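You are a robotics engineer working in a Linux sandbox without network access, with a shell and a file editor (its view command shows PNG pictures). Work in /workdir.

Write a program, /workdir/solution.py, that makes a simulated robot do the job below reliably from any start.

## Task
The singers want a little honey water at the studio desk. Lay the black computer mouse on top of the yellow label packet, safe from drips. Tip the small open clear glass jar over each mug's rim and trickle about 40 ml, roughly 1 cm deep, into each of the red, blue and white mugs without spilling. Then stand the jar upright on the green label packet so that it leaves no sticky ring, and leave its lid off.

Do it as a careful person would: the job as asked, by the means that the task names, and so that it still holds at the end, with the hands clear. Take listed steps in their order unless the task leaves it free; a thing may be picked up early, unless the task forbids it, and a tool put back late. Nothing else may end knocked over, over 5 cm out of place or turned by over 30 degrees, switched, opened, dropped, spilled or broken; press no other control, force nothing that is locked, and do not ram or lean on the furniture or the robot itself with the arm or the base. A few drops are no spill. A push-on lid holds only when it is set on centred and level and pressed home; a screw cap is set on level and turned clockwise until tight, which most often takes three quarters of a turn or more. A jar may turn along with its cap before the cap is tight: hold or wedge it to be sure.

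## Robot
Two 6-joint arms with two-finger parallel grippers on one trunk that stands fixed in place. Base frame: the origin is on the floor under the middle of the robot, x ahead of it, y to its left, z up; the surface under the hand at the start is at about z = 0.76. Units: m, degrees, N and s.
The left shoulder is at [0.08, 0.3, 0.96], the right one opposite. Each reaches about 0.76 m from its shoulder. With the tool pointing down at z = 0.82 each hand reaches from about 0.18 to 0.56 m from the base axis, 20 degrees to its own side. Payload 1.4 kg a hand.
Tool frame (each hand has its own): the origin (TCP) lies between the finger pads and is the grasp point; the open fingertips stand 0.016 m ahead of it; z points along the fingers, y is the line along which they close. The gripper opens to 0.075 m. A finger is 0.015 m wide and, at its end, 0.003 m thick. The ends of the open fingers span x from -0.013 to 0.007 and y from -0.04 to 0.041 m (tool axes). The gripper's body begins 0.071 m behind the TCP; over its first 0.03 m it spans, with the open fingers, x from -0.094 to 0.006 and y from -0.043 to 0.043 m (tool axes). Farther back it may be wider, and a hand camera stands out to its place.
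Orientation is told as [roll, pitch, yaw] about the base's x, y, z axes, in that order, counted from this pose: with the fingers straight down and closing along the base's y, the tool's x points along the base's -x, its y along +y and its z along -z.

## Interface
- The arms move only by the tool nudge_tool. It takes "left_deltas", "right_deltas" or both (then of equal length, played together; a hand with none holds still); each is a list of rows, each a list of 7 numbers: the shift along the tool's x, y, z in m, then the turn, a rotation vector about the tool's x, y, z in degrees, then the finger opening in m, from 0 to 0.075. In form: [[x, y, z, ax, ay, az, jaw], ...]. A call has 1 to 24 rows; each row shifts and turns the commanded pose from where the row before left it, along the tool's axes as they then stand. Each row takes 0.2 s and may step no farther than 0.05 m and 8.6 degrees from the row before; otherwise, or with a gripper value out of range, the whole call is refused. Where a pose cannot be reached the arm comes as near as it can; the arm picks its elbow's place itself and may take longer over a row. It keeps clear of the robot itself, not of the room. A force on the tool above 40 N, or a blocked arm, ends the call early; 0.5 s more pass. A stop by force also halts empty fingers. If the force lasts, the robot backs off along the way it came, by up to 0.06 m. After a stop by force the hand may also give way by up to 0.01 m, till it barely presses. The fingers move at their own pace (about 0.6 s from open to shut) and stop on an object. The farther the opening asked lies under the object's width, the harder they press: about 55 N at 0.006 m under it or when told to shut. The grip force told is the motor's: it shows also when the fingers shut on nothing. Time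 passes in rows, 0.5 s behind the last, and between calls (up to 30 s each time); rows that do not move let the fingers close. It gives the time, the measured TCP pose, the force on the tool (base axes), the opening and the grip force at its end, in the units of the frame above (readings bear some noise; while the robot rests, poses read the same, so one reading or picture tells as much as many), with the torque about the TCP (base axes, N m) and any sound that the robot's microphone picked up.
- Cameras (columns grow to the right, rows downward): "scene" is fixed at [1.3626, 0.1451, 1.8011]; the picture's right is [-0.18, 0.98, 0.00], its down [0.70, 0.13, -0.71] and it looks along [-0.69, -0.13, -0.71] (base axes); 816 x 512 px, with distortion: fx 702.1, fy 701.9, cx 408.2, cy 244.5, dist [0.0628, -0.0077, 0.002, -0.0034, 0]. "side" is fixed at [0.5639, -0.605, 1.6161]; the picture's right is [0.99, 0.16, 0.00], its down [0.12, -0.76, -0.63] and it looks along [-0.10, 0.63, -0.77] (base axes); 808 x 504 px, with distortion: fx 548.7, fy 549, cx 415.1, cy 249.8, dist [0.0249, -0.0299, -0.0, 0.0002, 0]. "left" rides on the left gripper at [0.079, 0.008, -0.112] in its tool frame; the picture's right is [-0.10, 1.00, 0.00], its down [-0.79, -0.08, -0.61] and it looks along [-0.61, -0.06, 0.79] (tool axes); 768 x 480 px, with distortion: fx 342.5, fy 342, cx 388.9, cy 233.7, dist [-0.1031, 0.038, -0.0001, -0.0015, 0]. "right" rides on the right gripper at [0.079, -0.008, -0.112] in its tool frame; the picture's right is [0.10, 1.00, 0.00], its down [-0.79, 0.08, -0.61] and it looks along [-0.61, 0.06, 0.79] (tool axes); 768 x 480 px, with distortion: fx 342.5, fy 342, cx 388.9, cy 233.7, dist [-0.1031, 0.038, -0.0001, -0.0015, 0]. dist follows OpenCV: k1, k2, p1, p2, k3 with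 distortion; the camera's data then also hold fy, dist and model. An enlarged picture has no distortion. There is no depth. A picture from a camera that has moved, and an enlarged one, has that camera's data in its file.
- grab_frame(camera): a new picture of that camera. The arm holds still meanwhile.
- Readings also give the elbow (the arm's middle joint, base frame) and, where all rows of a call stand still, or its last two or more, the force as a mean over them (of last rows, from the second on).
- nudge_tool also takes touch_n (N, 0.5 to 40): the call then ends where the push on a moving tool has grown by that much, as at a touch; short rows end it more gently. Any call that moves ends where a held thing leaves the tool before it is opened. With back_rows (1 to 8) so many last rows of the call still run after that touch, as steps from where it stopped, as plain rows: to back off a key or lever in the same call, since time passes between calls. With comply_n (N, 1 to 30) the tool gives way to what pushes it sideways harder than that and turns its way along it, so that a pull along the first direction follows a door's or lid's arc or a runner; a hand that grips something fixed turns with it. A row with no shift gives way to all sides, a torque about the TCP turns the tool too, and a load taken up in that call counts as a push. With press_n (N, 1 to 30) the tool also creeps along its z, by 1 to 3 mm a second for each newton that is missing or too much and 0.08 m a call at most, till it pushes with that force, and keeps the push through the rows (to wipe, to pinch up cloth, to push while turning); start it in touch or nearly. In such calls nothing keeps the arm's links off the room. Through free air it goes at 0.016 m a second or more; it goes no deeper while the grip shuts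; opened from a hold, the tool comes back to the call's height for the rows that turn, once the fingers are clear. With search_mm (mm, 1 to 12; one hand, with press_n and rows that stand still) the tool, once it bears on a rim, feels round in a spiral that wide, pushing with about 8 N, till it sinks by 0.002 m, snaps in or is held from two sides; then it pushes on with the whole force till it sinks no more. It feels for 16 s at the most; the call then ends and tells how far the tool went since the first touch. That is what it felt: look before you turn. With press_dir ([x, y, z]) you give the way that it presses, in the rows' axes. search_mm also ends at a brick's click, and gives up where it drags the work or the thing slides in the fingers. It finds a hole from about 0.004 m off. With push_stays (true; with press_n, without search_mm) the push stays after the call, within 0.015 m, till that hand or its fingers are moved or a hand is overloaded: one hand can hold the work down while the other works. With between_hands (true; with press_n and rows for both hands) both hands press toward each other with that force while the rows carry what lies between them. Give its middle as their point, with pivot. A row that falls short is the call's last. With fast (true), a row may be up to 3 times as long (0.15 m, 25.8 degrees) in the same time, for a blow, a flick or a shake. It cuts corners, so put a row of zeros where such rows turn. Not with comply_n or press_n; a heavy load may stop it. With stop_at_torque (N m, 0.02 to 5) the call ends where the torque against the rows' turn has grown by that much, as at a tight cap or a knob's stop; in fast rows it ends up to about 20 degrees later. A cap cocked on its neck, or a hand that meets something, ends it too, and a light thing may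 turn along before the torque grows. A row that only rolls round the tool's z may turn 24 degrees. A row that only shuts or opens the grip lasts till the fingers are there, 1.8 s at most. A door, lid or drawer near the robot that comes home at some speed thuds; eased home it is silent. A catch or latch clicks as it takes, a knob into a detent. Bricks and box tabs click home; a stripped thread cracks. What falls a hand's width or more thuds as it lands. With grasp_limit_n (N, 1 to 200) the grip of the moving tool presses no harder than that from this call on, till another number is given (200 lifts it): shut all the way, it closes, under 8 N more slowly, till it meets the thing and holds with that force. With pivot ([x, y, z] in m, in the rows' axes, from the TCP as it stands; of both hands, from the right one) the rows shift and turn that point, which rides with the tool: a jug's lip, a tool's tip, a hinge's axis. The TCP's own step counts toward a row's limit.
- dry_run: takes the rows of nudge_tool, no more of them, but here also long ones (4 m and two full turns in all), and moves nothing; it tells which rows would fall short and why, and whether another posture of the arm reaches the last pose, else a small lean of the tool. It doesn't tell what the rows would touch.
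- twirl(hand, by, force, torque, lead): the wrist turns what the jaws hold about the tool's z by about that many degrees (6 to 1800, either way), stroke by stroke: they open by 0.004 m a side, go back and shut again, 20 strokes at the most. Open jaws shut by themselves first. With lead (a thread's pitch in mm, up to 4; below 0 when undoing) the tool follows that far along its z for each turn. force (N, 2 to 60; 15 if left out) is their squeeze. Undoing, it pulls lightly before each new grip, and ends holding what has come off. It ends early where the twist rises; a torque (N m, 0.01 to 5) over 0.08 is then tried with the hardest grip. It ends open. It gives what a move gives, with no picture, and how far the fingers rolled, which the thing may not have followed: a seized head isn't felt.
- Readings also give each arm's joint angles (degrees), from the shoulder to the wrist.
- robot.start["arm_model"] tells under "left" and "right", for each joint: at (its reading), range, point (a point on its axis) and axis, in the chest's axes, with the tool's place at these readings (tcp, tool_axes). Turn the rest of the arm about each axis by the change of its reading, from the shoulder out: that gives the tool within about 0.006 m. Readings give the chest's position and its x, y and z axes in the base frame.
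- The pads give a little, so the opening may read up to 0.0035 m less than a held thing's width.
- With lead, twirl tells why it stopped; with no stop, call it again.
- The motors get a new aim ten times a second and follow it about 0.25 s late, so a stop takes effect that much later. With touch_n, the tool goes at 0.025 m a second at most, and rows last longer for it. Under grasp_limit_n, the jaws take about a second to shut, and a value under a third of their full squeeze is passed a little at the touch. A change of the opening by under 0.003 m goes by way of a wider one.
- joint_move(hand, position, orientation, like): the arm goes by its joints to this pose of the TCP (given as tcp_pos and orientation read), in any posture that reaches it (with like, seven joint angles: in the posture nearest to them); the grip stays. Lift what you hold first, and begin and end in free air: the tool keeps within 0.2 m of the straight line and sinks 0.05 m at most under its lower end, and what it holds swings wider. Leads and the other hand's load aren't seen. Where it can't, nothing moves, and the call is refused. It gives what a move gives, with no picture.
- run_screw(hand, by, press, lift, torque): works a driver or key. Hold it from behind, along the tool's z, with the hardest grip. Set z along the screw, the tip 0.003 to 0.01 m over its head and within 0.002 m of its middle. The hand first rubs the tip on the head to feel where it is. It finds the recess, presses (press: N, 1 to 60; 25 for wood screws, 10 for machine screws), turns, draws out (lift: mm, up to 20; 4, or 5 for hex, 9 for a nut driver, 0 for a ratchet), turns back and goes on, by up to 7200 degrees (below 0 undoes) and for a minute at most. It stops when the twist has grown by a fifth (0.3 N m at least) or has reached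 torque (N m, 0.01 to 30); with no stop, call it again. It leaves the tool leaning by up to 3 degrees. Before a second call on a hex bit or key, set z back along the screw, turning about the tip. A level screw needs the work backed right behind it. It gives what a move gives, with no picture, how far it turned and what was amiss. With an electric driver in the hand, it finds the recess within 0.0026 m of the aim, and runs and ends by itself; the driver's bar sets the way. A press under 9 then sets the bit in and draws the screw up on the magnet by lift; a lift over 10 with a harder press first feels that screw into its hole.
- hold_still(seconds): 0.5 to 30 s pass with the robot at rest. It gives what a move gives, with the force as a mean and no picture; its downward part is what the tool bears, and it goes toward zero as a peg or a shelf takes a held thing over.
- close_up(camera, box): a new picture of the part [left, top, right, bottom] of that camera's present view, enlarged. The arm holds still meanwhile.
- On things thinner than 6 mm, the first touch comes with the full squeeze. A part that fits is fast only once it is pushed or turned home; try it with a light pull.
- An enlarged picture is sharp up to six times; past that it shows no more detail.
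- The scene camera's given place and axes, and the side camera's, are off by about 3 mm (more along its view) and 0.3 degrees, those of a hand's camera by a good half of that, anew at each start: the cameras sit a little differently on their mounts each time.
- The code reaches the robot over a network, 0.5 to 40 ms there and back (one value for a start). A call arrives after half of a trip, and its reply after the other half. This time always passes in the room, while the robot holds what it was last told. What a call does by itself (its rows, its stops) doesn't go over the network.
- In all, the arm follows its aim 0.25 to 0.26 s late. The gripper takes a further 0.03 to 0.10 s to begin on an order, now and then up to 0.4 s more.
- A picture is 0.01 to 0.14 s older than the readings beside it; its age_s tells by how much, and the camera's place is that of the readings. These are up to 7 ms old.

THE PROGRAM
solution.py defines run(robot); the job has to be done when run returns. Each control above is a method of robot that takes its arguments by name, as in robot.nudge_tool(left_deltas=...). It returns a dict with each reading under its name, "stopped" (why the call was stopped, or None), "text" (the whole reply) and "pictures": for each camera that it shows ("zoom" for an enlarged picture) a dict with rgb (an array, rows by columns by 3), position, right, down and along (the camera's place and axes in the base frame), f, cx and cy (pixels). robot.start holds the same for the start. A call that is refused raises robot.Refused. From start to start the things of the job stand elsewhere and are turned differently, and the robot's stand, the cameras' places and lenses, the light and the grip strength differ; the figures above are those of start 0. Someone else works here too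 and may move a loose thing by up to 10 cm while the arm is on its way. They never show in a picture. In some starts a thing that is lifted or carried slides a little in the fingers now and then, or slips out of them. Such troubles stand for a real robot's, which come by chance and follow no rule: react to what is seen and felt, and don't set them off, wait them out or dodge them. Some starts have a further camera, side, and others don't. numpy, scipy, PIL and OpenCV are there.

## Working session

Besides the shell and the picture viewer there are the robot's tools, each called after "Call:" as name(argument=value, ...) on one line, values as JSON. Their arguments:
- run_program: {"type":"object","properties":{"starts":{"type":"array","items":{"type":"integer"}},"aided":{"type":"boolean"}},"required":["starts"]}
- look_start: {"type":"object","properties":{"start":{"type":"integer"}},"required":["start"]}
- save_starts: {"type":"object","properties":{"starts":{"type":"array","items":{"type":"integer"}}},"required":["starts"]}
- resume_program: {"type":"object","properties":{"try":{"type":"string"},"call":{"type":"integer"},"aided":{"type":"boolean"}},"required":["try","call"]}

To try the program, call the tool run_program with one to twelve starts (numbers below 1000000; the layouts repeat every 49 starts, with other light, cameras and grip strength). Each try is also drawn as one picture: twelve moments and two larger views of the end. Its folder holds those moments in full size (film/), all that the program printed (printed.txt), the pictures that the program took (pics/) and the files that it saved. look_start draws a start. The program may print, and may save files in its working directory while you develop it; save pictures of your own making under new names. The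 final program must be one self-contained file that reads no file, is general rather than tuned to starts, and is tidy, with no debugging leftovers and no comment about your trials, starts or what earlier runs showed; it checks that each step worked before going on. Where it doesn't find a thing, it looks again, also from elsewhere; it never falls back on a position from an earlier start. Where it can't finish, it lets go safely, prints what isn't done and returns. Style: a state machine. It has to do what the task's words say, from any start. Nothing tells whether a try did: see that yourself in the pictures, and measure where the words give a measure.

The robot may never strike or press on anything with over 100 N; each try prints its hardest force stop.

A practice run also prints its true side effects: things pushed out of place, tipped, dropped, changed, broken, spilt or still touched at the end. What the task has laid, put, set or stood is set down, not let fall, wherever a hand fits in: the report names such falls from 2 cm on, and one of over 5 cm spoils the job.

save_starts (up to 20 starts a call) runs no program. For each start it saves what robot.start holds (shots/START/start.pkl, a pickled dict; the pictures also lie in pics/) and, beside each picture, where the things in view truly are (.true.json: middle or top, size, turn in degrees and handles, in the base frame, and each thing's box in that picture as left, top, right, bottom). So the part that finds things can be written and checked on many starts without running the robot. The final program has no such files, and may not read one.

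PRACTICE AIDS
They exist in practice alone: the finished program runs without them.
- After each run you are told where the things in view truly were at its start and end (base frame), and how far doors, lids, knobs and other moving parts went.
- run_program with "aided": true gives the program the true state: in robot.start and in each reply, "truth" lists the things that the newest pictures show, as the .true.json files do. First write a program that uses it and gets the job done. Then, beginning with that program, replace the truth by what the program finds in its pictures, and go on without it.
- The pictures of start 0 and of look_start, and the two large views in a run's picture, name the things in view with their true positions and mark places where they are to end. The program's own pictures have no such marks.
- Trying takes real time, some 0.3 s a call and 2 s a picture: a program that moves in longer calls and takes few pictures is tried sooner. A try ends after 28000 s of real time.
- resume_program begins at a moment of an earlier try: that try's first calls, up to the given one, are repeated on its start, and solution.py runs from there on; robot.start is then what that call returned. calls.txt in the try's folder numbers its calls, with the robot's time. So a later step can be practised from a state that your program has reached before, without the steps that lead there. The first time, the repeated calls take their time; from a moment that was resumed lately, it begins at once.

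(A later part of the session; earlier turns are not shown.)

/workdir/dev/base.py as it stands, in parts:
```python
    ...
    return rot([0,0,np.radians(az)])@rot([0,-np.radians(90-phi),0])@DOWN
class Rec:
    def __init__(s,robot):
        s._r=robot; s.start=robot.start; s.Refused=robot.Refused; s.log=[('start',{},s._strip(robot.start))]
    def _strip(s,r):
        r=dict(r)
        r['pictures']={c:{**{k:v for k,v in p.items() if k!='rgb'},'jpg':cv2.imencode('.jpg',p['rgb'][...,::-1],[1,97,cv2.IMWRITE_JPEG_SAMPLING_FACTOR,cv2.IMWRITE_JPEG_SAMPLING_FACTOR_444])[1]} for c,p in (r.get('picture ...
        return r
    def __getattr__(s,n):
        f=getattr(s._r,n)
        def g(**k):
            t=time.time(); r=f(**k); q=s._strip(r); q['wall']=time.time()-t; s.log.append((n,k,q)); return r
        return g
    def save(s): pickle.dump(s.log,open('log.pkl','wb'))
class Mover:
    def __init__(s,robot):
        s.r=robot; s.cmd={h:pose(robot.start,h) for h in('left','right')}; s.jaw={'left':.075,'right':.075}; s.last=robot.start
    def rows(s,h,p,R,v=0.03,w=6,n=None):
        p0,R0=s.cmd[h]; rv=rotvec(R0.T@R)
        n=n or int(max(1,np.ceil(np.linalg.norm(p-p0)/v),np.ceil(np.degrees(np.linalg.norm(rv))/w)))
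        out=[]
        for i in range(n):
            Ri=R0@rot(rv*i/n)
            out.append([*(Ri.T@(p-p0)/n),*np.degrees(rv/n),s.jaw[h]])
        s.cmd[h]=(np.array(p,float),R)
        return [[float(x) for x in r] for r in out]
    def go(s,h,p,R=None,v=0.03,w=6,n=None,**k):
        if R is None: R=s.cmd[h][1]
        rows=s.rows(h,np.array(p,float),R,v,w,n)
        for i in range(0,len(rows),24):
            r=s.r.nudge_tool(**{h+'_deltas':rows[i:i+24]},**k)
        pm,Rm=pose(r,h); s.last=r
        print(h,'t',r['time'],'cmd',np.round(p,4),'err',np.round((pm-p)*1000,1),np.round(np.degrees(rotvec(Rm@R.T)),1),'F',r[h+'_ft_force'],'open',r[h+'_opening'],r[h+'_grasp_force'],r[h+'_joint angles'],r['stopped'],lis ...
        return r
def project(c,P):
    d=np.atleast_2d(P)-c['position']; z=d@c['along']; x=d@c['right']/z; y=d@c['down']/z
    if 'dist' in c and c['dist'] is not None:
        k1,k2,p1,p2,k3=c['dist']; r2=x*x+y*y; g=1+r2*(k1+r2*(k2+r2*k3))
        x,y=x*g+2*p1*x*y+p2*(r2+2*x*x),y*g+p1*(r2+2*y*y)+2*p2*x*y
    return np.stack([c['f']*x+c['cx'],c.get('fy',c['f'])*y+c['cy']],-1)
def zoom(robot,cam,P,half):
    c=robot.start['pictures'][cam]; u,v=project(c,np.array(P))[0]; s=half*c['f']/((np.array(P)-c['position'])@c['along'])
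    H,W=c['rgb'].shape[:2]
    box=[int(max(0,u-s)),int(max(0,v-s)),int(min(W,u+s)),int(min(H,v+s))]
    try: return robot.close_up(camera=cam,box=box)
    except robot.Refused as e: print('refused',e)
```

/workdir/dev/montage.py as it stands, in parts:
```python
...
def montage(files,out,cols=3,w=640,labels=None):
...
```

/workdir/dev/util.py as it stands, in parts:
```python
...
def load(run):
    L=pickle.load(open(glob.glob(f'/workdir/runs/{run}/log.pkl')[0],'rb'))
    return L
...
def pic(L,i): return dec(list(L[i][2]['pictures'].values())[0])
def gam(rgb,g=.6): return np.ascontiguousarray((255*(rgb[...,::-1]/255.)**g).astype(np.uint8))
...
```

View /workdir/out/m1.png

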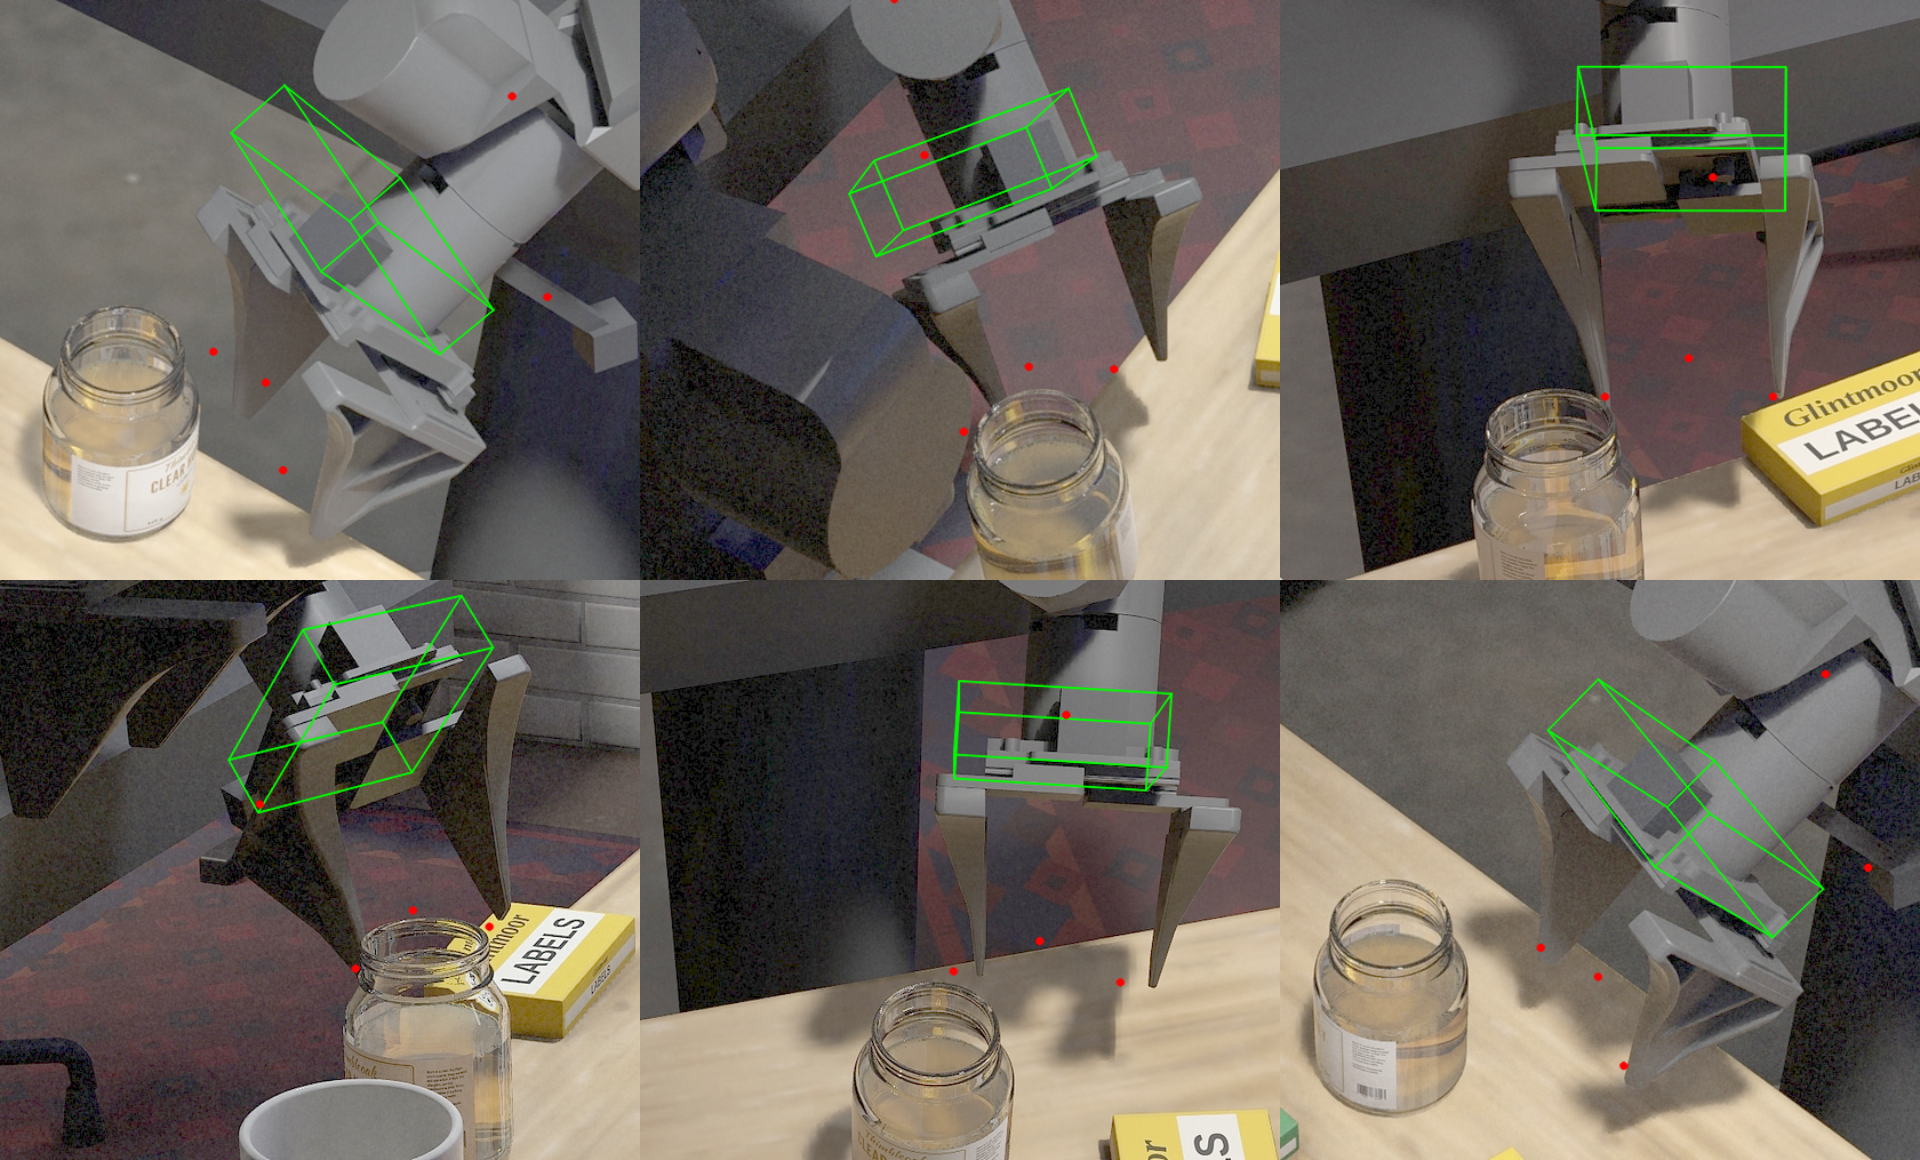

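```bash
cd /workdir; mkdir -p src; cat > src/a_geometry.py <<'E'
# ----------------------------------------------------------------------------------------------
# Geometry. A pose is a 4 x 4 matrix; most helpers also take stacks of them.
# ----------------------------------------------------------------------------------------------

def unit(v):
    return v / np.maximum(np.linalg.norm(v, axis=-1, keepdims=True), 1e-12)


def wrap(angle):
    return (angle + np.pi) % (2 * np.pi) - np.pi


def shift(x=0.0, y=0.0, z=0.0):
    offset = np.stack(np.broadcast_arrays(x, y, z), -1)
    pose = np.tile(np.eye(4), offset.shape[:-1] + (1, 1))
    pose[..., :3, 3] = offset
    return pose


def spin(axis, angle):
    """The pose that turns by angle about the axis X, Y or Z."""
    angle = np.asarray(angle, float)
    i, j = (axis + 1) % 3, (axis + 2) % 3
    pose = np.tile(np.eye(4), angle.shape + (1, 1))
    pose[..., i, i] = pose[..., j, j] = np.cos(angle)
    pose[..., j, i] = np.sin(angle)
    pose[..., i, j] = -pose[..., j, i]
    return pose


def inverse(pose):
    result = pose.copy()
    result[..., :3, :3] = np.swapaxes(pose[..., :3, :3], -1, -2)
    result[..., :3, 3:] = -result[..., :3, :3] @ pose[..., :3, 3:]
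    return result


def carry(pose, points):
    """Points given in the frame of pose, told in the outer frame."""
    return points @ np.swapaxes(pose[..., :3, :3], -1, -2) + pose[..., None, :3, 3]


def from_step(step):
    """The pose for a shift and a rotation vector."""
    pose = np.eye(4)
    pose[:3, :3] = cv2.Rodrigues(np.array(step[3:], float))[0]
    pose[:3, 3] = step[:3]
    return pose


def to_step(pose):
    return np.r_[pose[:3, 3], Rotation.from_matrix(pose[:3, :3]).as_rotvec()]


def between(first, last, length=0.02, angle=5 * DEG):
    """Evenly spaced poses on the straight way from first (left out) to last."""
    step = to_step(inverse(first) @ last)
    count = int(np.ceil(max(np.linalg.norm(step[:3]) / length, np.linalg.norm(step[3:]) / angle, 1)))
    return np.array([first @ from_step(step * k / count) for k in range(1, count + 1)])


def pointing(heading, dip):
    """The tool's turn with level jaws and the fingers pointing dip below the given heading."""
    return spin(Z, heading) @ spin(Y, np.asarray(dip) + np.pi / 2)


def lean_of(pose):
    return np.arccos(np.clip(pose[..., 2, 2], -1, 1))


def grid(*ranges):
    """All combinations of the given values, one flat array for each range."""
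    return [axis.ravel() for axis in np.meshgrid(*ranges, indexing="ij")]


class Chain:
    """Kinematics of one arm. Joints: swing, shoulder, elbow, wrist dip, wrist swing, roll."""

    def __init__(self, model, chest):
        used = [0, 1, 3, 4, 5, 6]
        points = (np.array(model["point"]) + chest)[used]
        axes = np.array(model["axis"])[used]
        tool = shift(*(np.array(model["tcp"]) + chest))
        tool[:3, :3] = Rotation.from_matrix(np.array(model["tool_axes"]).T).as_matrix()
        wrist = points[5] + axes[5] * ((points[4] - points[5]) @ axes[5])
        self.foot = np.r_[points[0][:2], points[1][2]]
        self.lengths = np.linalg.norm(np.diff([self.foot, *points[1:4], wrist], axis=0), axis=1)
        self.wrist = carry(inverse(tool), wrist[None])[0]
        offsets = self.solve(tool)[0] - np.radians(model["at"])[used]
        offsets[[0, 4, 5]] = 0, -np.pi / 2, 0
        self.limits = np.radians(model["range"])[used] + offsets[:, None]

    def frames(self, joints):
        """The frames of shoulder, elbow, both wrist joints and the tool; links run along x."""
        q, lengths = np.moveaxis(np.asarray(joints), -1, 0), self.lengths
        shoulder = shift(*self.foot) @ spin(Z, q[0]) @ shift(lengths[0]) @ spin(Y, q[1])
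        elbow = shoulder @ shift(lengths[1]) @ spin(Y, q[2])
        dip = elbow @ shift(lengths[2]) @ spin(Y, q[3])
        swing = dip @ shift(lengths[3]) @ spin(Z, q[4])
        tool = swing @ spin(X, q[5]) @ spin(Y, np.pi / 2) @ shift(*-self.wrist)
        return shoulder, elbow, dip, swing, tool

    def tool(self, joints):
        return self.frames(joints)[-1]

    def solve(self, pose):
        """Joint angles for a tool pose, and the reach that is left over (below 0: too far)."""
        offset, upper, fore, link = self.lengths
        wrist = carry(pose, self.wrist[None])[..., 0, :] - self.foot
        swing = np.arctan2(wrist[..., 1], wrist[..., 0])
        local = spin(Z, -swing) @ pose
        dip = np.arctan2(-local[..., 2, 2], local[..., 0, 2])
        aside = np.arcsin(np.clip(local[..., 1, 2], -1, 1))
        roll = np.arctan2(local[..., 1, 0], local[..., 1, 1])
        out = np.hypot(wrist[..., 0], wrist[..., 1]) - offset - link * np.cos(dip)
        up = wrist[..., 2] + link * np.sin(dip)
        span = np.hypot(out, up)
        elbow = np.arccos(np.clip((span ** 2 - upper ** 2 - fore ** 2) / (2 * upper * fore), -1, 1))
        shoulder = -np.arctan2(up, out) - np.arctan2(fore * np.sin(elbow), upper + fore * np.cos(elbow))
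        joints = np.stack([swing, shoulder, elbow, wrap(dip - shoulder - elbow), aside, roll], -1)
        return joints, upper + fore - span


E
cat > src/_head.py <<'E'
import cv2
import numpy as np
from scipy.spatial.transform import Rotation

X, Y, Z = 0, 1, 2
DEG = np.pi / 180
DESK_Z = 0.76


E
cat > dev/t1.py <<'E'
import sys; sys.path.insert(0,'dev')
from util import *
exec(open('src/_head.py').read()+open('src/a_geometry.py').read())
def rd(r,h):
    T=shift(*r[h+'_tcp_pos']); T[:3,:3]=Rotation.from_euler('xyz',r[h+'_orientation'],degrees=True).as_matrix()@np.diag([-1.,1,-1]); return T
np.set_printoptions(precision=4,suppress=True,linewidth=160)
for s in (0,1,4,12,13):
    st=pickle.load(open(f'shots/{s}/start.pkl','rb'))
    for h in('left','right'):
        c=Chain(st['arm_model'][h],np.array(st['chest position'])); print(s,h,c.foot,c.lengths,c.wrist,np.round(c.limits[1:4].ravel()/DEG,1), st[h+'_tcp_pos'],st[h+'_orientation'])
L=load('004_start1'); c=Chain(L[0][2]['arm_model']['left'],np.array(L[0][2]['chest position']))
for n,k,r in L:
    if n=='nudge_tool':
        q,sp=c.solve(rd(r,'left')); print(np.round(q/DEG,1),r['left_joint angles'],np.abs(c.tool(q)-rd(r,'left')).max().round(6))
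E
python3 dev/t1.py
```

```text
0 left [0.06   0.2999 0.9602] [0.02   0.264  0.2523 0.074 ] [-0.044   0.0001 -0.1663] [-178.    28.   -11.8  161.2  -74.2  101.8] [0.3975, 0.3029, 0.8849] [0.4, -0.3, 0.1]
0 right [ 0.06   -0.3001  0.9602] [0.02   0.264  0.2523 0.074 ] [-0.044  -0.     -0.1664] [-178.    28.   -11.8  161.2  -74.2  101.8] [0.3976, -0.3001, 0.8841] [0.5, -0.1, 0.0]
1 left [0.0599 0.3    0.9601] [0.02   0.264  0.2522 0.074 ] [-0.044  -0.     -0.1663] [-178.    28.   -11.8  161.2  -74.2  101.8] [0.3983, 0.2971, 0.8858] [-0.4, -0.5, -0.6]
1 right [ 0.0599 -0.3     0.9601] [0.02   0.264  0.2523 0.074 ] [-0.044  -0.0001 -0.1663] [-178.    28.   -11.7  161.3  -74.3  101.7] [0.3992, -0.3006, 0.8844] [0.2, -0.5, 0.0]
4 left [0.06   0.3    0.9601] [0.02   0.264  0.2522 0.074 ] [-0.044  -0.     -0.1663] [-178.    28.   -11.8  161.2  -74.2  101.8] [0.3266, 0.5374, 0.8876] [0.9, -0.1, 0.1]
4 right [ 0.06   -0.3     0.9601] [0.02   0.2639 0.2522 0.074 ] [-0.044   0.     -0.1663] [-178.    28.   -11.8  161.2  -74.2  101.8] [0.3965, -0.301, 0.8843] [0.1, 0.2, 0.1]
12 left [0.06 0.3  0.96] [0.02   0.2639 0.2522 0.074 ] [-0.044   0.     -0.1663] [-178.    28.   -11.8  161.2  -74.2  101.8] [0.1877, 0.6264, 0.8828] [0.1, 0.5, 0.2]
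12 right [ 0.06 -0.3   0.96] [0.02   0.264  0.2522 0.074 ] [-0.0441 -0.     -0.1663] [-178.    28.   -11.8  161.2  -74.2  101.8] [0.3978, -0.3011, 0.8841] [0.3, -0.2, 0.0]
13 left [0.0599 0.3001 0.96  ] [0.02   0.264  0.2522 0.0741] [-0.044  -0.     -0.1662] [-178.    28.   -11.8  161.2  -74.2  101.8] [0.1885, 0.6262, 0.8828] [0.0, 0.4, 0.1]
13 right [ 0.0599 -0.2999  0.96  ] [0.02   0.264  0.2522 0.074 ] [-0.044  -0.0001 -0.1662] [-178.    28.   -11.8  161.2  -74.2  101.8] [0.3971, -0.2988, 0.885] [0.3, 0.0, 0.3]
[ -0.2 -65.   53.6  97.4  -0.3  -0. ] [0.2, 25.0, 0.0, 67.3, 83.7, 89.7, 0.1] 0.0
[ -0.3 -65.   53.6  97.4  -0.4  -0.1] [0.3, 25.0, 0.0, 67.3, 83.7, 89.6, 0.1] 0.0
[-47.  -33.3  12.5  91.1  -0.3  -1.3] [46.9, 56.9, 0.0, 25.8, 77.6, 89.6, 1.3] 0.0
[-47.2 -60.4  66.5  61.5   0.3  -1.5] [47.3, 29.6, 0.0, 80.2, 47.8, 90.4, 1.6] 0.0
[-47.9 -77.   96.5  31.4   1.1  -1.5] [47.9, 12.9, 0.0, 110.4, 17.6, 91.2, 1.6] 0.0
[-54.  -72.  111.    3.3  16.9 -15.3] [54.0, 17.9, 0.0, 124.8, -10.4, 106.9, 15.3] 0.0
[-54.3 -65.5 113.7  -6.   17.  -15.5] [54.3, 24.5, 0.0, 127.4, -19.6, 107.0, 15.5] 0.0
```

```bash
cd /workdir; python3 - <<'E'
s=open('dev/base.py').read()
i=s.index('class Rec'); j=s.index('class Mover'); k=s.index('def project')
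open('dev/rec.py','w').write('import pickle,time\n'+s[i:j])
open('dev/proj.py','w').write(s[k:])
E
cat > dev/e3.py <<'E'
def run(robot):
    robot=Rec(robot)
    try: main(robot)
    finally: robot.save(); print(' '*3000)
def rd(r,h):
    T=shift(*r[h+'_tcp_pos']); T[:3,:3]=Rotation.from_euler('xyz',r[h+'_orientation'],degrees=True).as_matrix()@np.diag([-1.,1,-1]); return T
class A:
    def __init__(s,robot,h):
        s.r=robot; s.h=h; s.c=Chain(robot.start['arm_model'][h],np.array(robot.start['chest position'])); s.cmd=rd(robot.start,h); s.jaw=.075
    def play(s,poses,**k):
        rows=[]
        for T in poses:
            d=to_step(inverse(s.cmd)@T); s.cmd=T; rows.append([*map(float,d[:3]),*map(float,d[3:]/DEG),s.jaw])
        for i in range(0,len(rows),24): r=s.r.nudge_tool(**{s.h+'_deltas':rows[i:i+24]},**k)
        T=rd(r,s.h); s.r.log[-1][2]['cmd']=s.cmd
        print(s.h,r['time'],np.round((T-s.cmd)[:3,3]*1000,1),'dq',np.round((s.c.solve(T)[0]-s.c.solve(s.cmd)[0])/DEG,1),'q',np.round(s.c.solve(s.cmd)[0]/DEG),r[s.h+'_ft_force'],r['stopped'])
        return r
    def go(s,T):
        q0,q1=s.c.solve(s.cmd)[0],s.c.solve(T)[0]
        n=int(max(np.abs(q1-q0).sum()/(10*DEG),np.linalg.norm(to_step(inverse(s.cmd)@T)[3:])/(6*DEG),np.abs(q1-q0)[:3].max()/(3.5*DEG)))+1
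        return s.play(s.c.tool(q0+(q1-q0)*np.linspace(0,1,n+1)[1:,None]))
def hz(robot,h,P,half):
    c=robot.grab_frame(camera=h)['pictures'][h]
    u,v=project(c,np.array(P))[0]; s=half*c['f']/((np.array(P)-c['position'])@c['along'])
    H,W=c['rgb'].shape[:2]
    box=[int(max(0,u-s)),int(max(0,v-s)),int(min(W,u+s)),int(min(H,v+s))]
    try: return robot.close_up(camera=h,box=box)
    except robot.Refused as e: print('refused',e)
def main(robot):
    T=robot.start['truth']; rng=np.random.default_rng(int(T[0]['centre'][0]*1000))
    get=lambda n:[t for t in T if t['name']==n]
    arms={h:A(robot,h) for h in('left','right')}
    park={}
    for h,a in arms.items():
        a.play(between(a.cmd,shift(z=.07)@a.cmd))
        sg=1 if h=='left' else -1
        park[h]=shift(*a.c.foot)@spin(Z,sg*45*DEG)@shift(.33,0,.06)@pointing(0,60*DEG); a.go(park[h])
    for cam in('scene','side'):
        robot.grab_frame(camera=cam)
        for n in('honey jar','computer mouse','label packet','mug'):
            for t in get(n): zoom(robot,cam,t['centre'],.08)
    mouse=np.array(get('computer mouse')[0]['centre'])
    for h,a in arms.items():
        poses=[]
        while len(poses)<22:
            p=np.array([rng.uniform(.3,.68),rng.uniform(-.3,.3),rng.uniform(.93,1.04)])
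            hd=np.arctan2(*(p-a.c.foot)[1::-1])
            P=shift(*p)@spin(Z,hd+rng.uniform(-.6,.6))@spin(X,rng.choice([0,0,1])*rng.uniform(-1.5,1.5))@pointing(0,rng.uniform(25,90)*DEG)@spin(Z,rng.choice([0,1])*rng.uniform(-1.5,1.5))
            q,sp=a.c.solve(P)
            if sp<.01 or np.any(q<a.c.limits[:,0]+8*DEG) or np.any(q>a.c.limits[:,1]-8*DEG): continue
            if carry(P,np.array([[.1,0,-.12],[0,.06,-.07],[0,-.06,-.07],[-.09,.06,-.07],[-.09,-.06,-.07],[-.13,0,-.17]]))[:,2].min()<.92: continue
            d=unit(carry(inverse(P),np.array([t['centre'] for t in T[:7]]))-[.079,0,-.112])
            al=d@[-.61,0,.79]; u=d[:,1]/al; v=d@[-.79,0,-.61]/al
            if np.sum((al>0)&(abs(u)<.95)&(v>-.55)&(v<.05))<3: continue
            poses.append((q,P))
        q=a.c.solve(a.cmd)[0]
        while poses:
            i=int(np.argmin([np.abs(x[0]-q).sum() for x in poses])); q,P=poses.pop(i)
            a.go(P); robot.grab_frame(camera=h)
        if h=='left':
            for hd in(0,-25):
                P=shift(*mouse[:2],.835)@spin(Z,hd*DEG)@shift(-.08)@pointing(0,40*DEG)
                a.go(shift(z=.13)@P); a.play(between(a.cmd,P)); hz(robot,h,mouse,.055); a.play(between(a.cmd,shift(z=.13)@P))
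        a.go(park[h])
E
cat src/_head.py src/a_geometry.py dev/rec.py dev/proj.py dev/e3.py > solution.py
```

```text
(no output)
```

Call:
run_program(starts=[8,20], aided=true)

```text
start 8: the program ran to its end; ended at 140 s after 122 calls; force stops 0; side effects: none; picture: runs/005_start8/film.png
truly, at the start (base frame, m): computer mouse middle [0.587, 0.245, 0.777], turned 4.0 degrees; label packet middle [0.382, 0.079, 0.77], turned -16.0 degrees; honey jar middle [0.361, -0.05, 0.808], turned -33.0 degrees; mug middle [0.634, 0.067, 0.807], turned -170.0 degrees; mug middle [0.62, -0.215, 0.807], turned 154.0 degrees; mug middle [0.442, -0.216, 0.807], turned -145.0 degrees; label packet middle [0.562, -0.06, 0.77], turned 132.0 degrees; enter key middle [0.476, 0.444, 0.779], slid to -0.0 (shut 0.0, open 0.002); lid middle [0.6, -0.35, 0.767], turned -90.0 degrees; space key middle [0.443, 0.591, 0.779], slid to -0.0 (shut 0.0, open 0.002); computer keyboard middle [0.485, 0.58, 0.772], turned -90.0 degrees; keyboard g five key middle [0.704, 0.262, 0.8], turned to -0.0 degrees (shut 0.0, open 2.0); keyboard d five key middle [0.704, 0.337, 0.8], turned to -0.0 degrees (shut 0.0, open 2.0); keyboard a five key middle [0.704, 0.237, 0.8], turned to -0.0 degrees (shut 0.0, open 2.0); keyboard f five key middle [0.713, 0.289, 0.8], turned to -0.0 degrees (shut 0.0, open 2.0); keyboard e five key middle [0.713, 0.31, 0.8], turned to -0.0 degrees (shut 0.0, open 2.0)
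truly, at the end (base frame, m): computer mouse middle [0.587, 0.245, 0.777], turned 4.0 degrees; label packet middle [0.382, 0.079, 0.77], turned -16.0 degrees; honey jar middle [0.361, -0.05, 0.808], turned -33.0 degrees; mug middle [0.634, 0.067, 0.807], turned -170.0 degrees; mug middle [0.62, -0.215, 0.807], turned 154.0 degrees; mug middle [0.442, -0.216, 0.807], turned -145.0 degrees; label packet middle [0.562, -0.06, 0.77], turned 132.0 degrees; space key middle [0.443, 0.591, 0.779], slid to -0.0 (shut 0.0, open 0.002); enter key middle [0.476, 0.444, 0.779], slid to -0.0 (shut 0.0, open 0.002); computer keyboard middle [0.485, 0.58, 0.772], turned -90.0 degrees; lid middle [0.6, -0.35, 0.767], turned -90.0 degrees
truly, parts that move: enter key slides from 0 (shut) to 2 (open) mm: -0 at the start, -0 to -0 on the way, -0 at the end; space key slides from 0 (shut) to 2 (open) mm: -0 at the start, -0 to -0 on the way, -0 at the end; keyboard g five key turns from 0 (shut) to 2 (open) degrees: -0 at the start, -0 to -0 on the way, -0 at the end; keyboard d five key turns from 0 (shut) to 2 (open) degrees: -0 at the start, -0 to -0 on the way, -0 at the end; keyboard a five key turns from 0 (shut) to 2 (open) degrees: -0 at the start, -0 to -0 on the way, -0 at the end; keyboard f five key turns from 0 (shut) to 2 (open) degrees: -0 at the start, -0 to -0 on the way, -0 at the end; keyboard e five key turns from 0 (shut) to 2 (open) degrees: -0 at the start, -0 to -0 on the way, -0 at the end; keyboard b five key turns from 0 (shut) to 2 (open) degrees: -0 at the start, -0 to -0 on the way, -0 at the end

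start 20: the program ran to its end; ended at 172 s after 126 calls; force stops 0; side effects: none; picture: runs/005_start20/film.png
truly, at the start (base frame, m): computer mouse middle [0.52, 0.221, 0.777], turned -95.0 degrees; label packet middle [0.465, 0.033, 0.77], turned 47.0 degrees; honey jar middle [0.416, -0.111, 0.808], turned 72.0 degrees; mug middle [0.636, 0.021, 0.807], turned -174.0 degrees; mug middle [0.724, -0.201, 0.807], turned -93.0 degrees; mug middle [0.541, -0.373, 0.807], turned -168.0 degrees; label packet middle [0.602, -0.134, 0.77], turned -110.0 degrees; enter key middle [0.526, 0.394, 0.779], slid to -0.0 (shut 0.0, open 0.002); space key middle [0.493, 0.541, 0.779], slid to -0.0 (shut 0.0, open 0.002); lid middle [0.65, -0.4, 0.767], turned -90.0 degrees; computer keyboard middle [0.535, 0.53, 0.772], turned -90.0 degrees; keyboard d five key middle [0.754, 0.287, 0.8], turned to -0.0 degrees (shut 0.0, open 2.0); keyboard a four key middle [0.754, 0.362, 0.8], turned to -0.0 degrees (shut 0.0, open 2.0); keyboard c five key middle [0.763, 0.314, 0.8], turned to -0.0 degrees (shut 0.0, open 2.0); keyboard g five key middle [0.754, 0.212, 0.8], turned to -0.0 degrees (shut 0.0, open 2.0); keyboard b four key middle [0.763, 0.335, 0.8], turned to -0.0 degrees (shut 0.0, open 2.0)
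truly, at the end (base frame, m): computer mouse middle [0.52, 0.221, 0.777], turned -95.0 degrees; label packet middle [0.465, 0.033, 0.77], turned 47.0 degrees; honey jar middle [0.416, -0.111, 0.808], turned 72.0 degrees; mug middle [0.636, 0.021, 0.807], turned -174.0 degrees; mug middle [0.724, -0.201, 0.807], turned -93.0 degrees; mug middle [0.541, -0.373, 0.807], turned -168.0 degrees; label packet middle [0.602, -0.134, 0.77], turned -110.0 degrees; space key middle [0.493, 0.541, 0.779], slid to -0.0 (shut 0.0, open 0.002); computer keyboard middle [0.535, 0.53, 0.772], turned -90.0 degrees; enter key middle [0.526, 0.394, 0.779], slid to -0.0 (shut 0.0, open 0.002); lid middle [0.65, -0.4, 0.767], turned -90.0 degrees
truly, parts that move: enter key slides from 0 (shut) to 2 (open) mm: -0 at the start, -0 to -0 on the way, -0 at the end; space key slides from 0 (shut) to 2 (open) mm: -0 at the start, -0 to -0 on the way, -0 at the end; keyboard d five key turns from 0 (shut) to 2 (open) degrees: -0 at the start, -0 to -0 on the way, -0 at the end; keyboard a four key turns from 0 (shut) to 2 (open) degrees: -0 at the start, -0 to -0 on the way, -0 at the end; keyboard c five key turns from 0 (shut) to 2 (open) degrees: -0 at the start, -0 to -0 on the way, -0 at the end; keyboard g five key turns from 0 (shut) to 2 (open) degrees: -0 at the start, -0 to -0 on the way, -0 at the end; keyboard b four key turns from 0 (shut) to 2 (open) degrees: -0 at the start, -0 to -0 on the way, -0 at the end; keyboard a five key turns from 0 (shut) to 2 (open) degrees: -0 at the start, -0 to -0 on the way, -0 at the end
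```

```bash
cd /workdir; head -36 runs/005_start8/printed.txt | cut -c1-150
```

```text
left 1.4 [-1.6 -0.2 -6.5] dq [-0.   0.7  0.7 -0.4  0.   0.1] q [ -0. -66.  67.  89.   0.   0.] [0.2, 0.3, -2.3] None
left 4.5 [ 0.7 -0.9 -0.4] dq [-0.3  0.6 -0.7  0.8  0.3 -0.2] q [ 45. -95.  89.  66.  -0.   0.] [5.6, 3.8, 2.4] None
right 5.9 [-1.5 -0.4 -6.1] dq [-0.1  0.6  0.7 -0.4 -0.   0. ] q [ -0. -66.  67.  88.  -0.  -0.] [0.4, 1.1, -1.4] None
right 9.0 [ 1.6  2.5 -0.9] dq [ 0.4  0.5 -0.4  0.7  0.1 -0. ] q [-45. -95.  89.  66.   0.  -0.] [4.5, -2.5, 2.9] None
left 13.9 [-4.2  2.2  0.5] dq [ 0.3 -0.9  0.9  0.1 -0.4  0.1] q [-19. -81.  80.  62.   4.  -6.] [-2.1, 2.7, -1.5] None
left 15.2 [ 1.8 -3.  -1.8] dq [-0.4  0.4  0.1 -0.6 -0.1  0.3] q [-17. -88.  83.  78.   5. -15.] [0.4, -0.3, -1.6] None
left 17.2 [-0.1  0.4 -0.8] dq [ 0.2  0.7 -0.7  0.9 -0.1 -0.3] q [ -19. -100.  102.   54.   10.  -14.] [2.6, -0.2, 1.0] None
left 19.1 [-0.3  2.3 -0.7] dq [ 0.2 -0.5  0.6 -0.3  0.2  0.1] q [-37. -97.  88.  66.   9. -34.] [-1.7, 4.5, -4.3] None
left 21.3 [-5.4  2.  -1.5] dq [-0.1 -0.9  1.2  0.2  0.3 -0.2] q [-25. -75.  70.  64.  -8. -29.] [-6.4, 1.8, -3.2] None
left 23.0 [-3.   1.5  1. ] dq [ 0.1 -1.   1.3 -0.4 -0.2 -0.3] q [-31. -62.  54.  67.   3. -26.] [-5.1, 3.5, -3.0] None
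left 24.4 [ 0.1  2.3 -2.6] dq [ 0.2  0.3 -0.1  0.4  0.3 -0.5] q [-31. -63.  63.  55.  -0. -12.] [4.1, -2.2, 1.6] None
left 26.1 [ 0.4  2.2 -6.9] dq [ 0.2  0.5  0.5 -0.2 -0.2  0.5] q [-46. -65.  67.  54.   1. -42.] [6.3, -5.7, 2.0] None
left 28.4 [-0.6 -1.4 -4. ] dq [-0.3  0.4  0.3 -0.5  0.3 -0.3] q [-42. -69.  74.  66.  -3.  10.] [6.2, -5.7, 2.1] None
left 30.2 [ 1.   1.1 -3. ] dq [ 0.2  0.8 -0.5  0.5  0.2 -0.4] q [-45. -83.  92.  55.  -9.  18.] [5.4, -2.1, 2.1] None
left 32.3 [-7.2 -0.9 -3.4] dq [-0.7 -0.9  1.6 -0.2  0.8 -0.3] q [-17. -79.  88.  44. -13.  17.] [-5.5, -0.2, -1.7] None
left 33.7 [-1.  -2.   4.3] dq [-0.5 -0.7  0.1  0.1  0.5  0.3] q [ -6. -75.  93.  29. -15.  15.] [-2.8, -0.6, 1.6] None
left 36.6 [ 3.7 -1.6  1.3] dq [-0.2  0.5 -0.5 -0.5  0.4 -0.4] q [ -20. -108.  115.   52.  -25.   35.] [2.8, 0.7, 2.2] None
left 37.8 [-2.5 -2.   1.1] dq [-0.5 -0.2 -0.1  0.5 -0.  -0.4] q [ -18. -106.  114.   49.  -23.   52.] [0.4, -0.6, 0.7] None
left 41.5 [-1.   1.2  1. ] dq [ 0.1 -0.5  0.5 -0.1 -0.  -0. ] q [-34. -71.  65.  80.  -1.  47.] [-4.8, 4.2, -3.0] None
left 44.0 [-2.1 -0.5  0.9] dq [-0.3 -1.   1.3 -0.7  0.4  0.1] q [-14. -64.  49.  83. -12.  23.] [-8.4, 2.4, -4.8] None
left 45.7 [-4.  -0.1  4.3] dq [-0.1 -1.   0.8  0.4 -0.3  0.8] q [-12. -45.  41.  69.  -8.  17.] [-7.0, 0.9, -1.1] None
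left 48.1 [ 0.7  0.4 -7.5] dq [ 0.1  1.1 -0.4  0.1 -0.2  0.2] q [-34. -48.  47.  66.   7. -15.] [5.7, -3.4, -0.6] None
left 49.6 [ 0.7 -0.6 -6.9] dq [-0.1  0.6  0.6 -0.8  0.2  0.4] q [-25. -56.  49.  86.   5. -23.] [7.8, -4.7, 2.6] None
left 51.8 [-1.3 -0.6 -3.5] dq [-0.3  0.2  0.5 -0.1  0.5 -0.1] q [ -7. -68.  63.  80.   1.  -5.] [5.8, -1.9, 3.3] None
left 56.1 [-3.6  2.4  1.4] dq [ 0.1 -1.   1.3 -0.2  0.1 -0.1] q [-19. -60.  60.  64. -10.  88.] [-6.1, 3.2, -1.7] None
left 62.6 [-1.4  2.1  0.4] dq [ 0.1 -1.1  1.7 -0.9 -0.2  0.1] q [-45. -56.  44.  79.  14. -81.] [-4.9, 5.2, -2.7] None
left 68.8 [-1.6 -0.6 -4.3] dq [-0.1  0.4  0.1  0.4  0.1 -0. ] q [ -9. -83.  99.  25.   7.  -6.] [0.1, -1.0, -0.4] None
left 70.8 [ 0.1 -0.1  5.5] dq [-0.  -0.9  0.   0.5  0.  -0. ] q [ -9. -68. 114.  -5.   7.  -6.] [-2.0, 0.3, 3.9] None
left 72.7 [-2.4 -0.2 -8.5] dq [-0.1  0.4  1.1 -0.8  0.  -0. ] q [ -9. -83.  99.  25.   7.  -6.] [1.8, -0.2, -2.7] None
left 74.9 [-3.1 -1.9  0.8] dq [-0.4 -1.1  1.4 -1.   0.6 -0.3] q [  3. -80.  94.  29. -21.  19.] [-1.4, -1.8, 0.4] None
left 76.8 [ 0.  -0.5  4.2] dq [-0.2 -0.8  0.4 -0.2  0.5 -0.1] q [  3. -66. 109.   0. -21.  19.] [-1.2, -1.0, 1.8] None
left 78.8 [-2.7 -1.  -8.6] dq [-0.3  0.4  0.9 -0.4  0.6 -0.2] q [  3. -80.  94.  29. -21.  19.] [-3.0, -0.8, -4.3] None
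left 82.1 [ 0.8 -0.2 -6.3] dq [-0.1  0.6  0.7 -0.6 -0.1  0.4] q [ 45. -95.  89.  66.  -0.   0.] [-0.5, -1.9, -3.8] None
right 87.4 [ 0.  -0.2  3.5] dq [ 0.  -0.4 -0.3  0.3 -0.3  0.5] q [ 36. -88.  90.  65.   2.  -6.] [-0.4, -0.5, 0.9] None
right 89.4 [-0.9  0.  -0.1] dq [ 0.1 -0.5  0.6 -0.5 -0.1  0.2] q [ 20. -80.  79.  72.   5. -26.] [-1.1, 0.9, -0.3] None
right 90.7 [-0.3 -0.4  0. ] dq [-0.2 -0.5  0.6 -0.5  0.3 -0.2] q [ 30. -78.  76.  85.   3. -24.] [-4.4, -4.3, -3.1] None
```

```bash
cd /workdir; cat > dev/v2.py <<'E'
import sys; sys.path.insert(0,'dev')
from util import *; from montage import montage; from base import *
ims=[]
for run in('005_start8','005_start20'):
    L=load(run)
    for i,(n,k,r) in enumerate(L):
        if n=='close_up' and k['camera']=='left': ims.append(gam(pic(L,i)['rgb'])[::-1,::-1])
L=load('005_start8')
for i in (10,12,9): ims.append(gam(pic(L,i)['rgb'],.8))
L=load('005_start20')
for i in (19,14): ims.append(gam(pic(L,i)['rgb'],.8))
montage(ims,'out/m1.png',3,660)
E
python3 dev/v2.py
```

```text
(no output)
```

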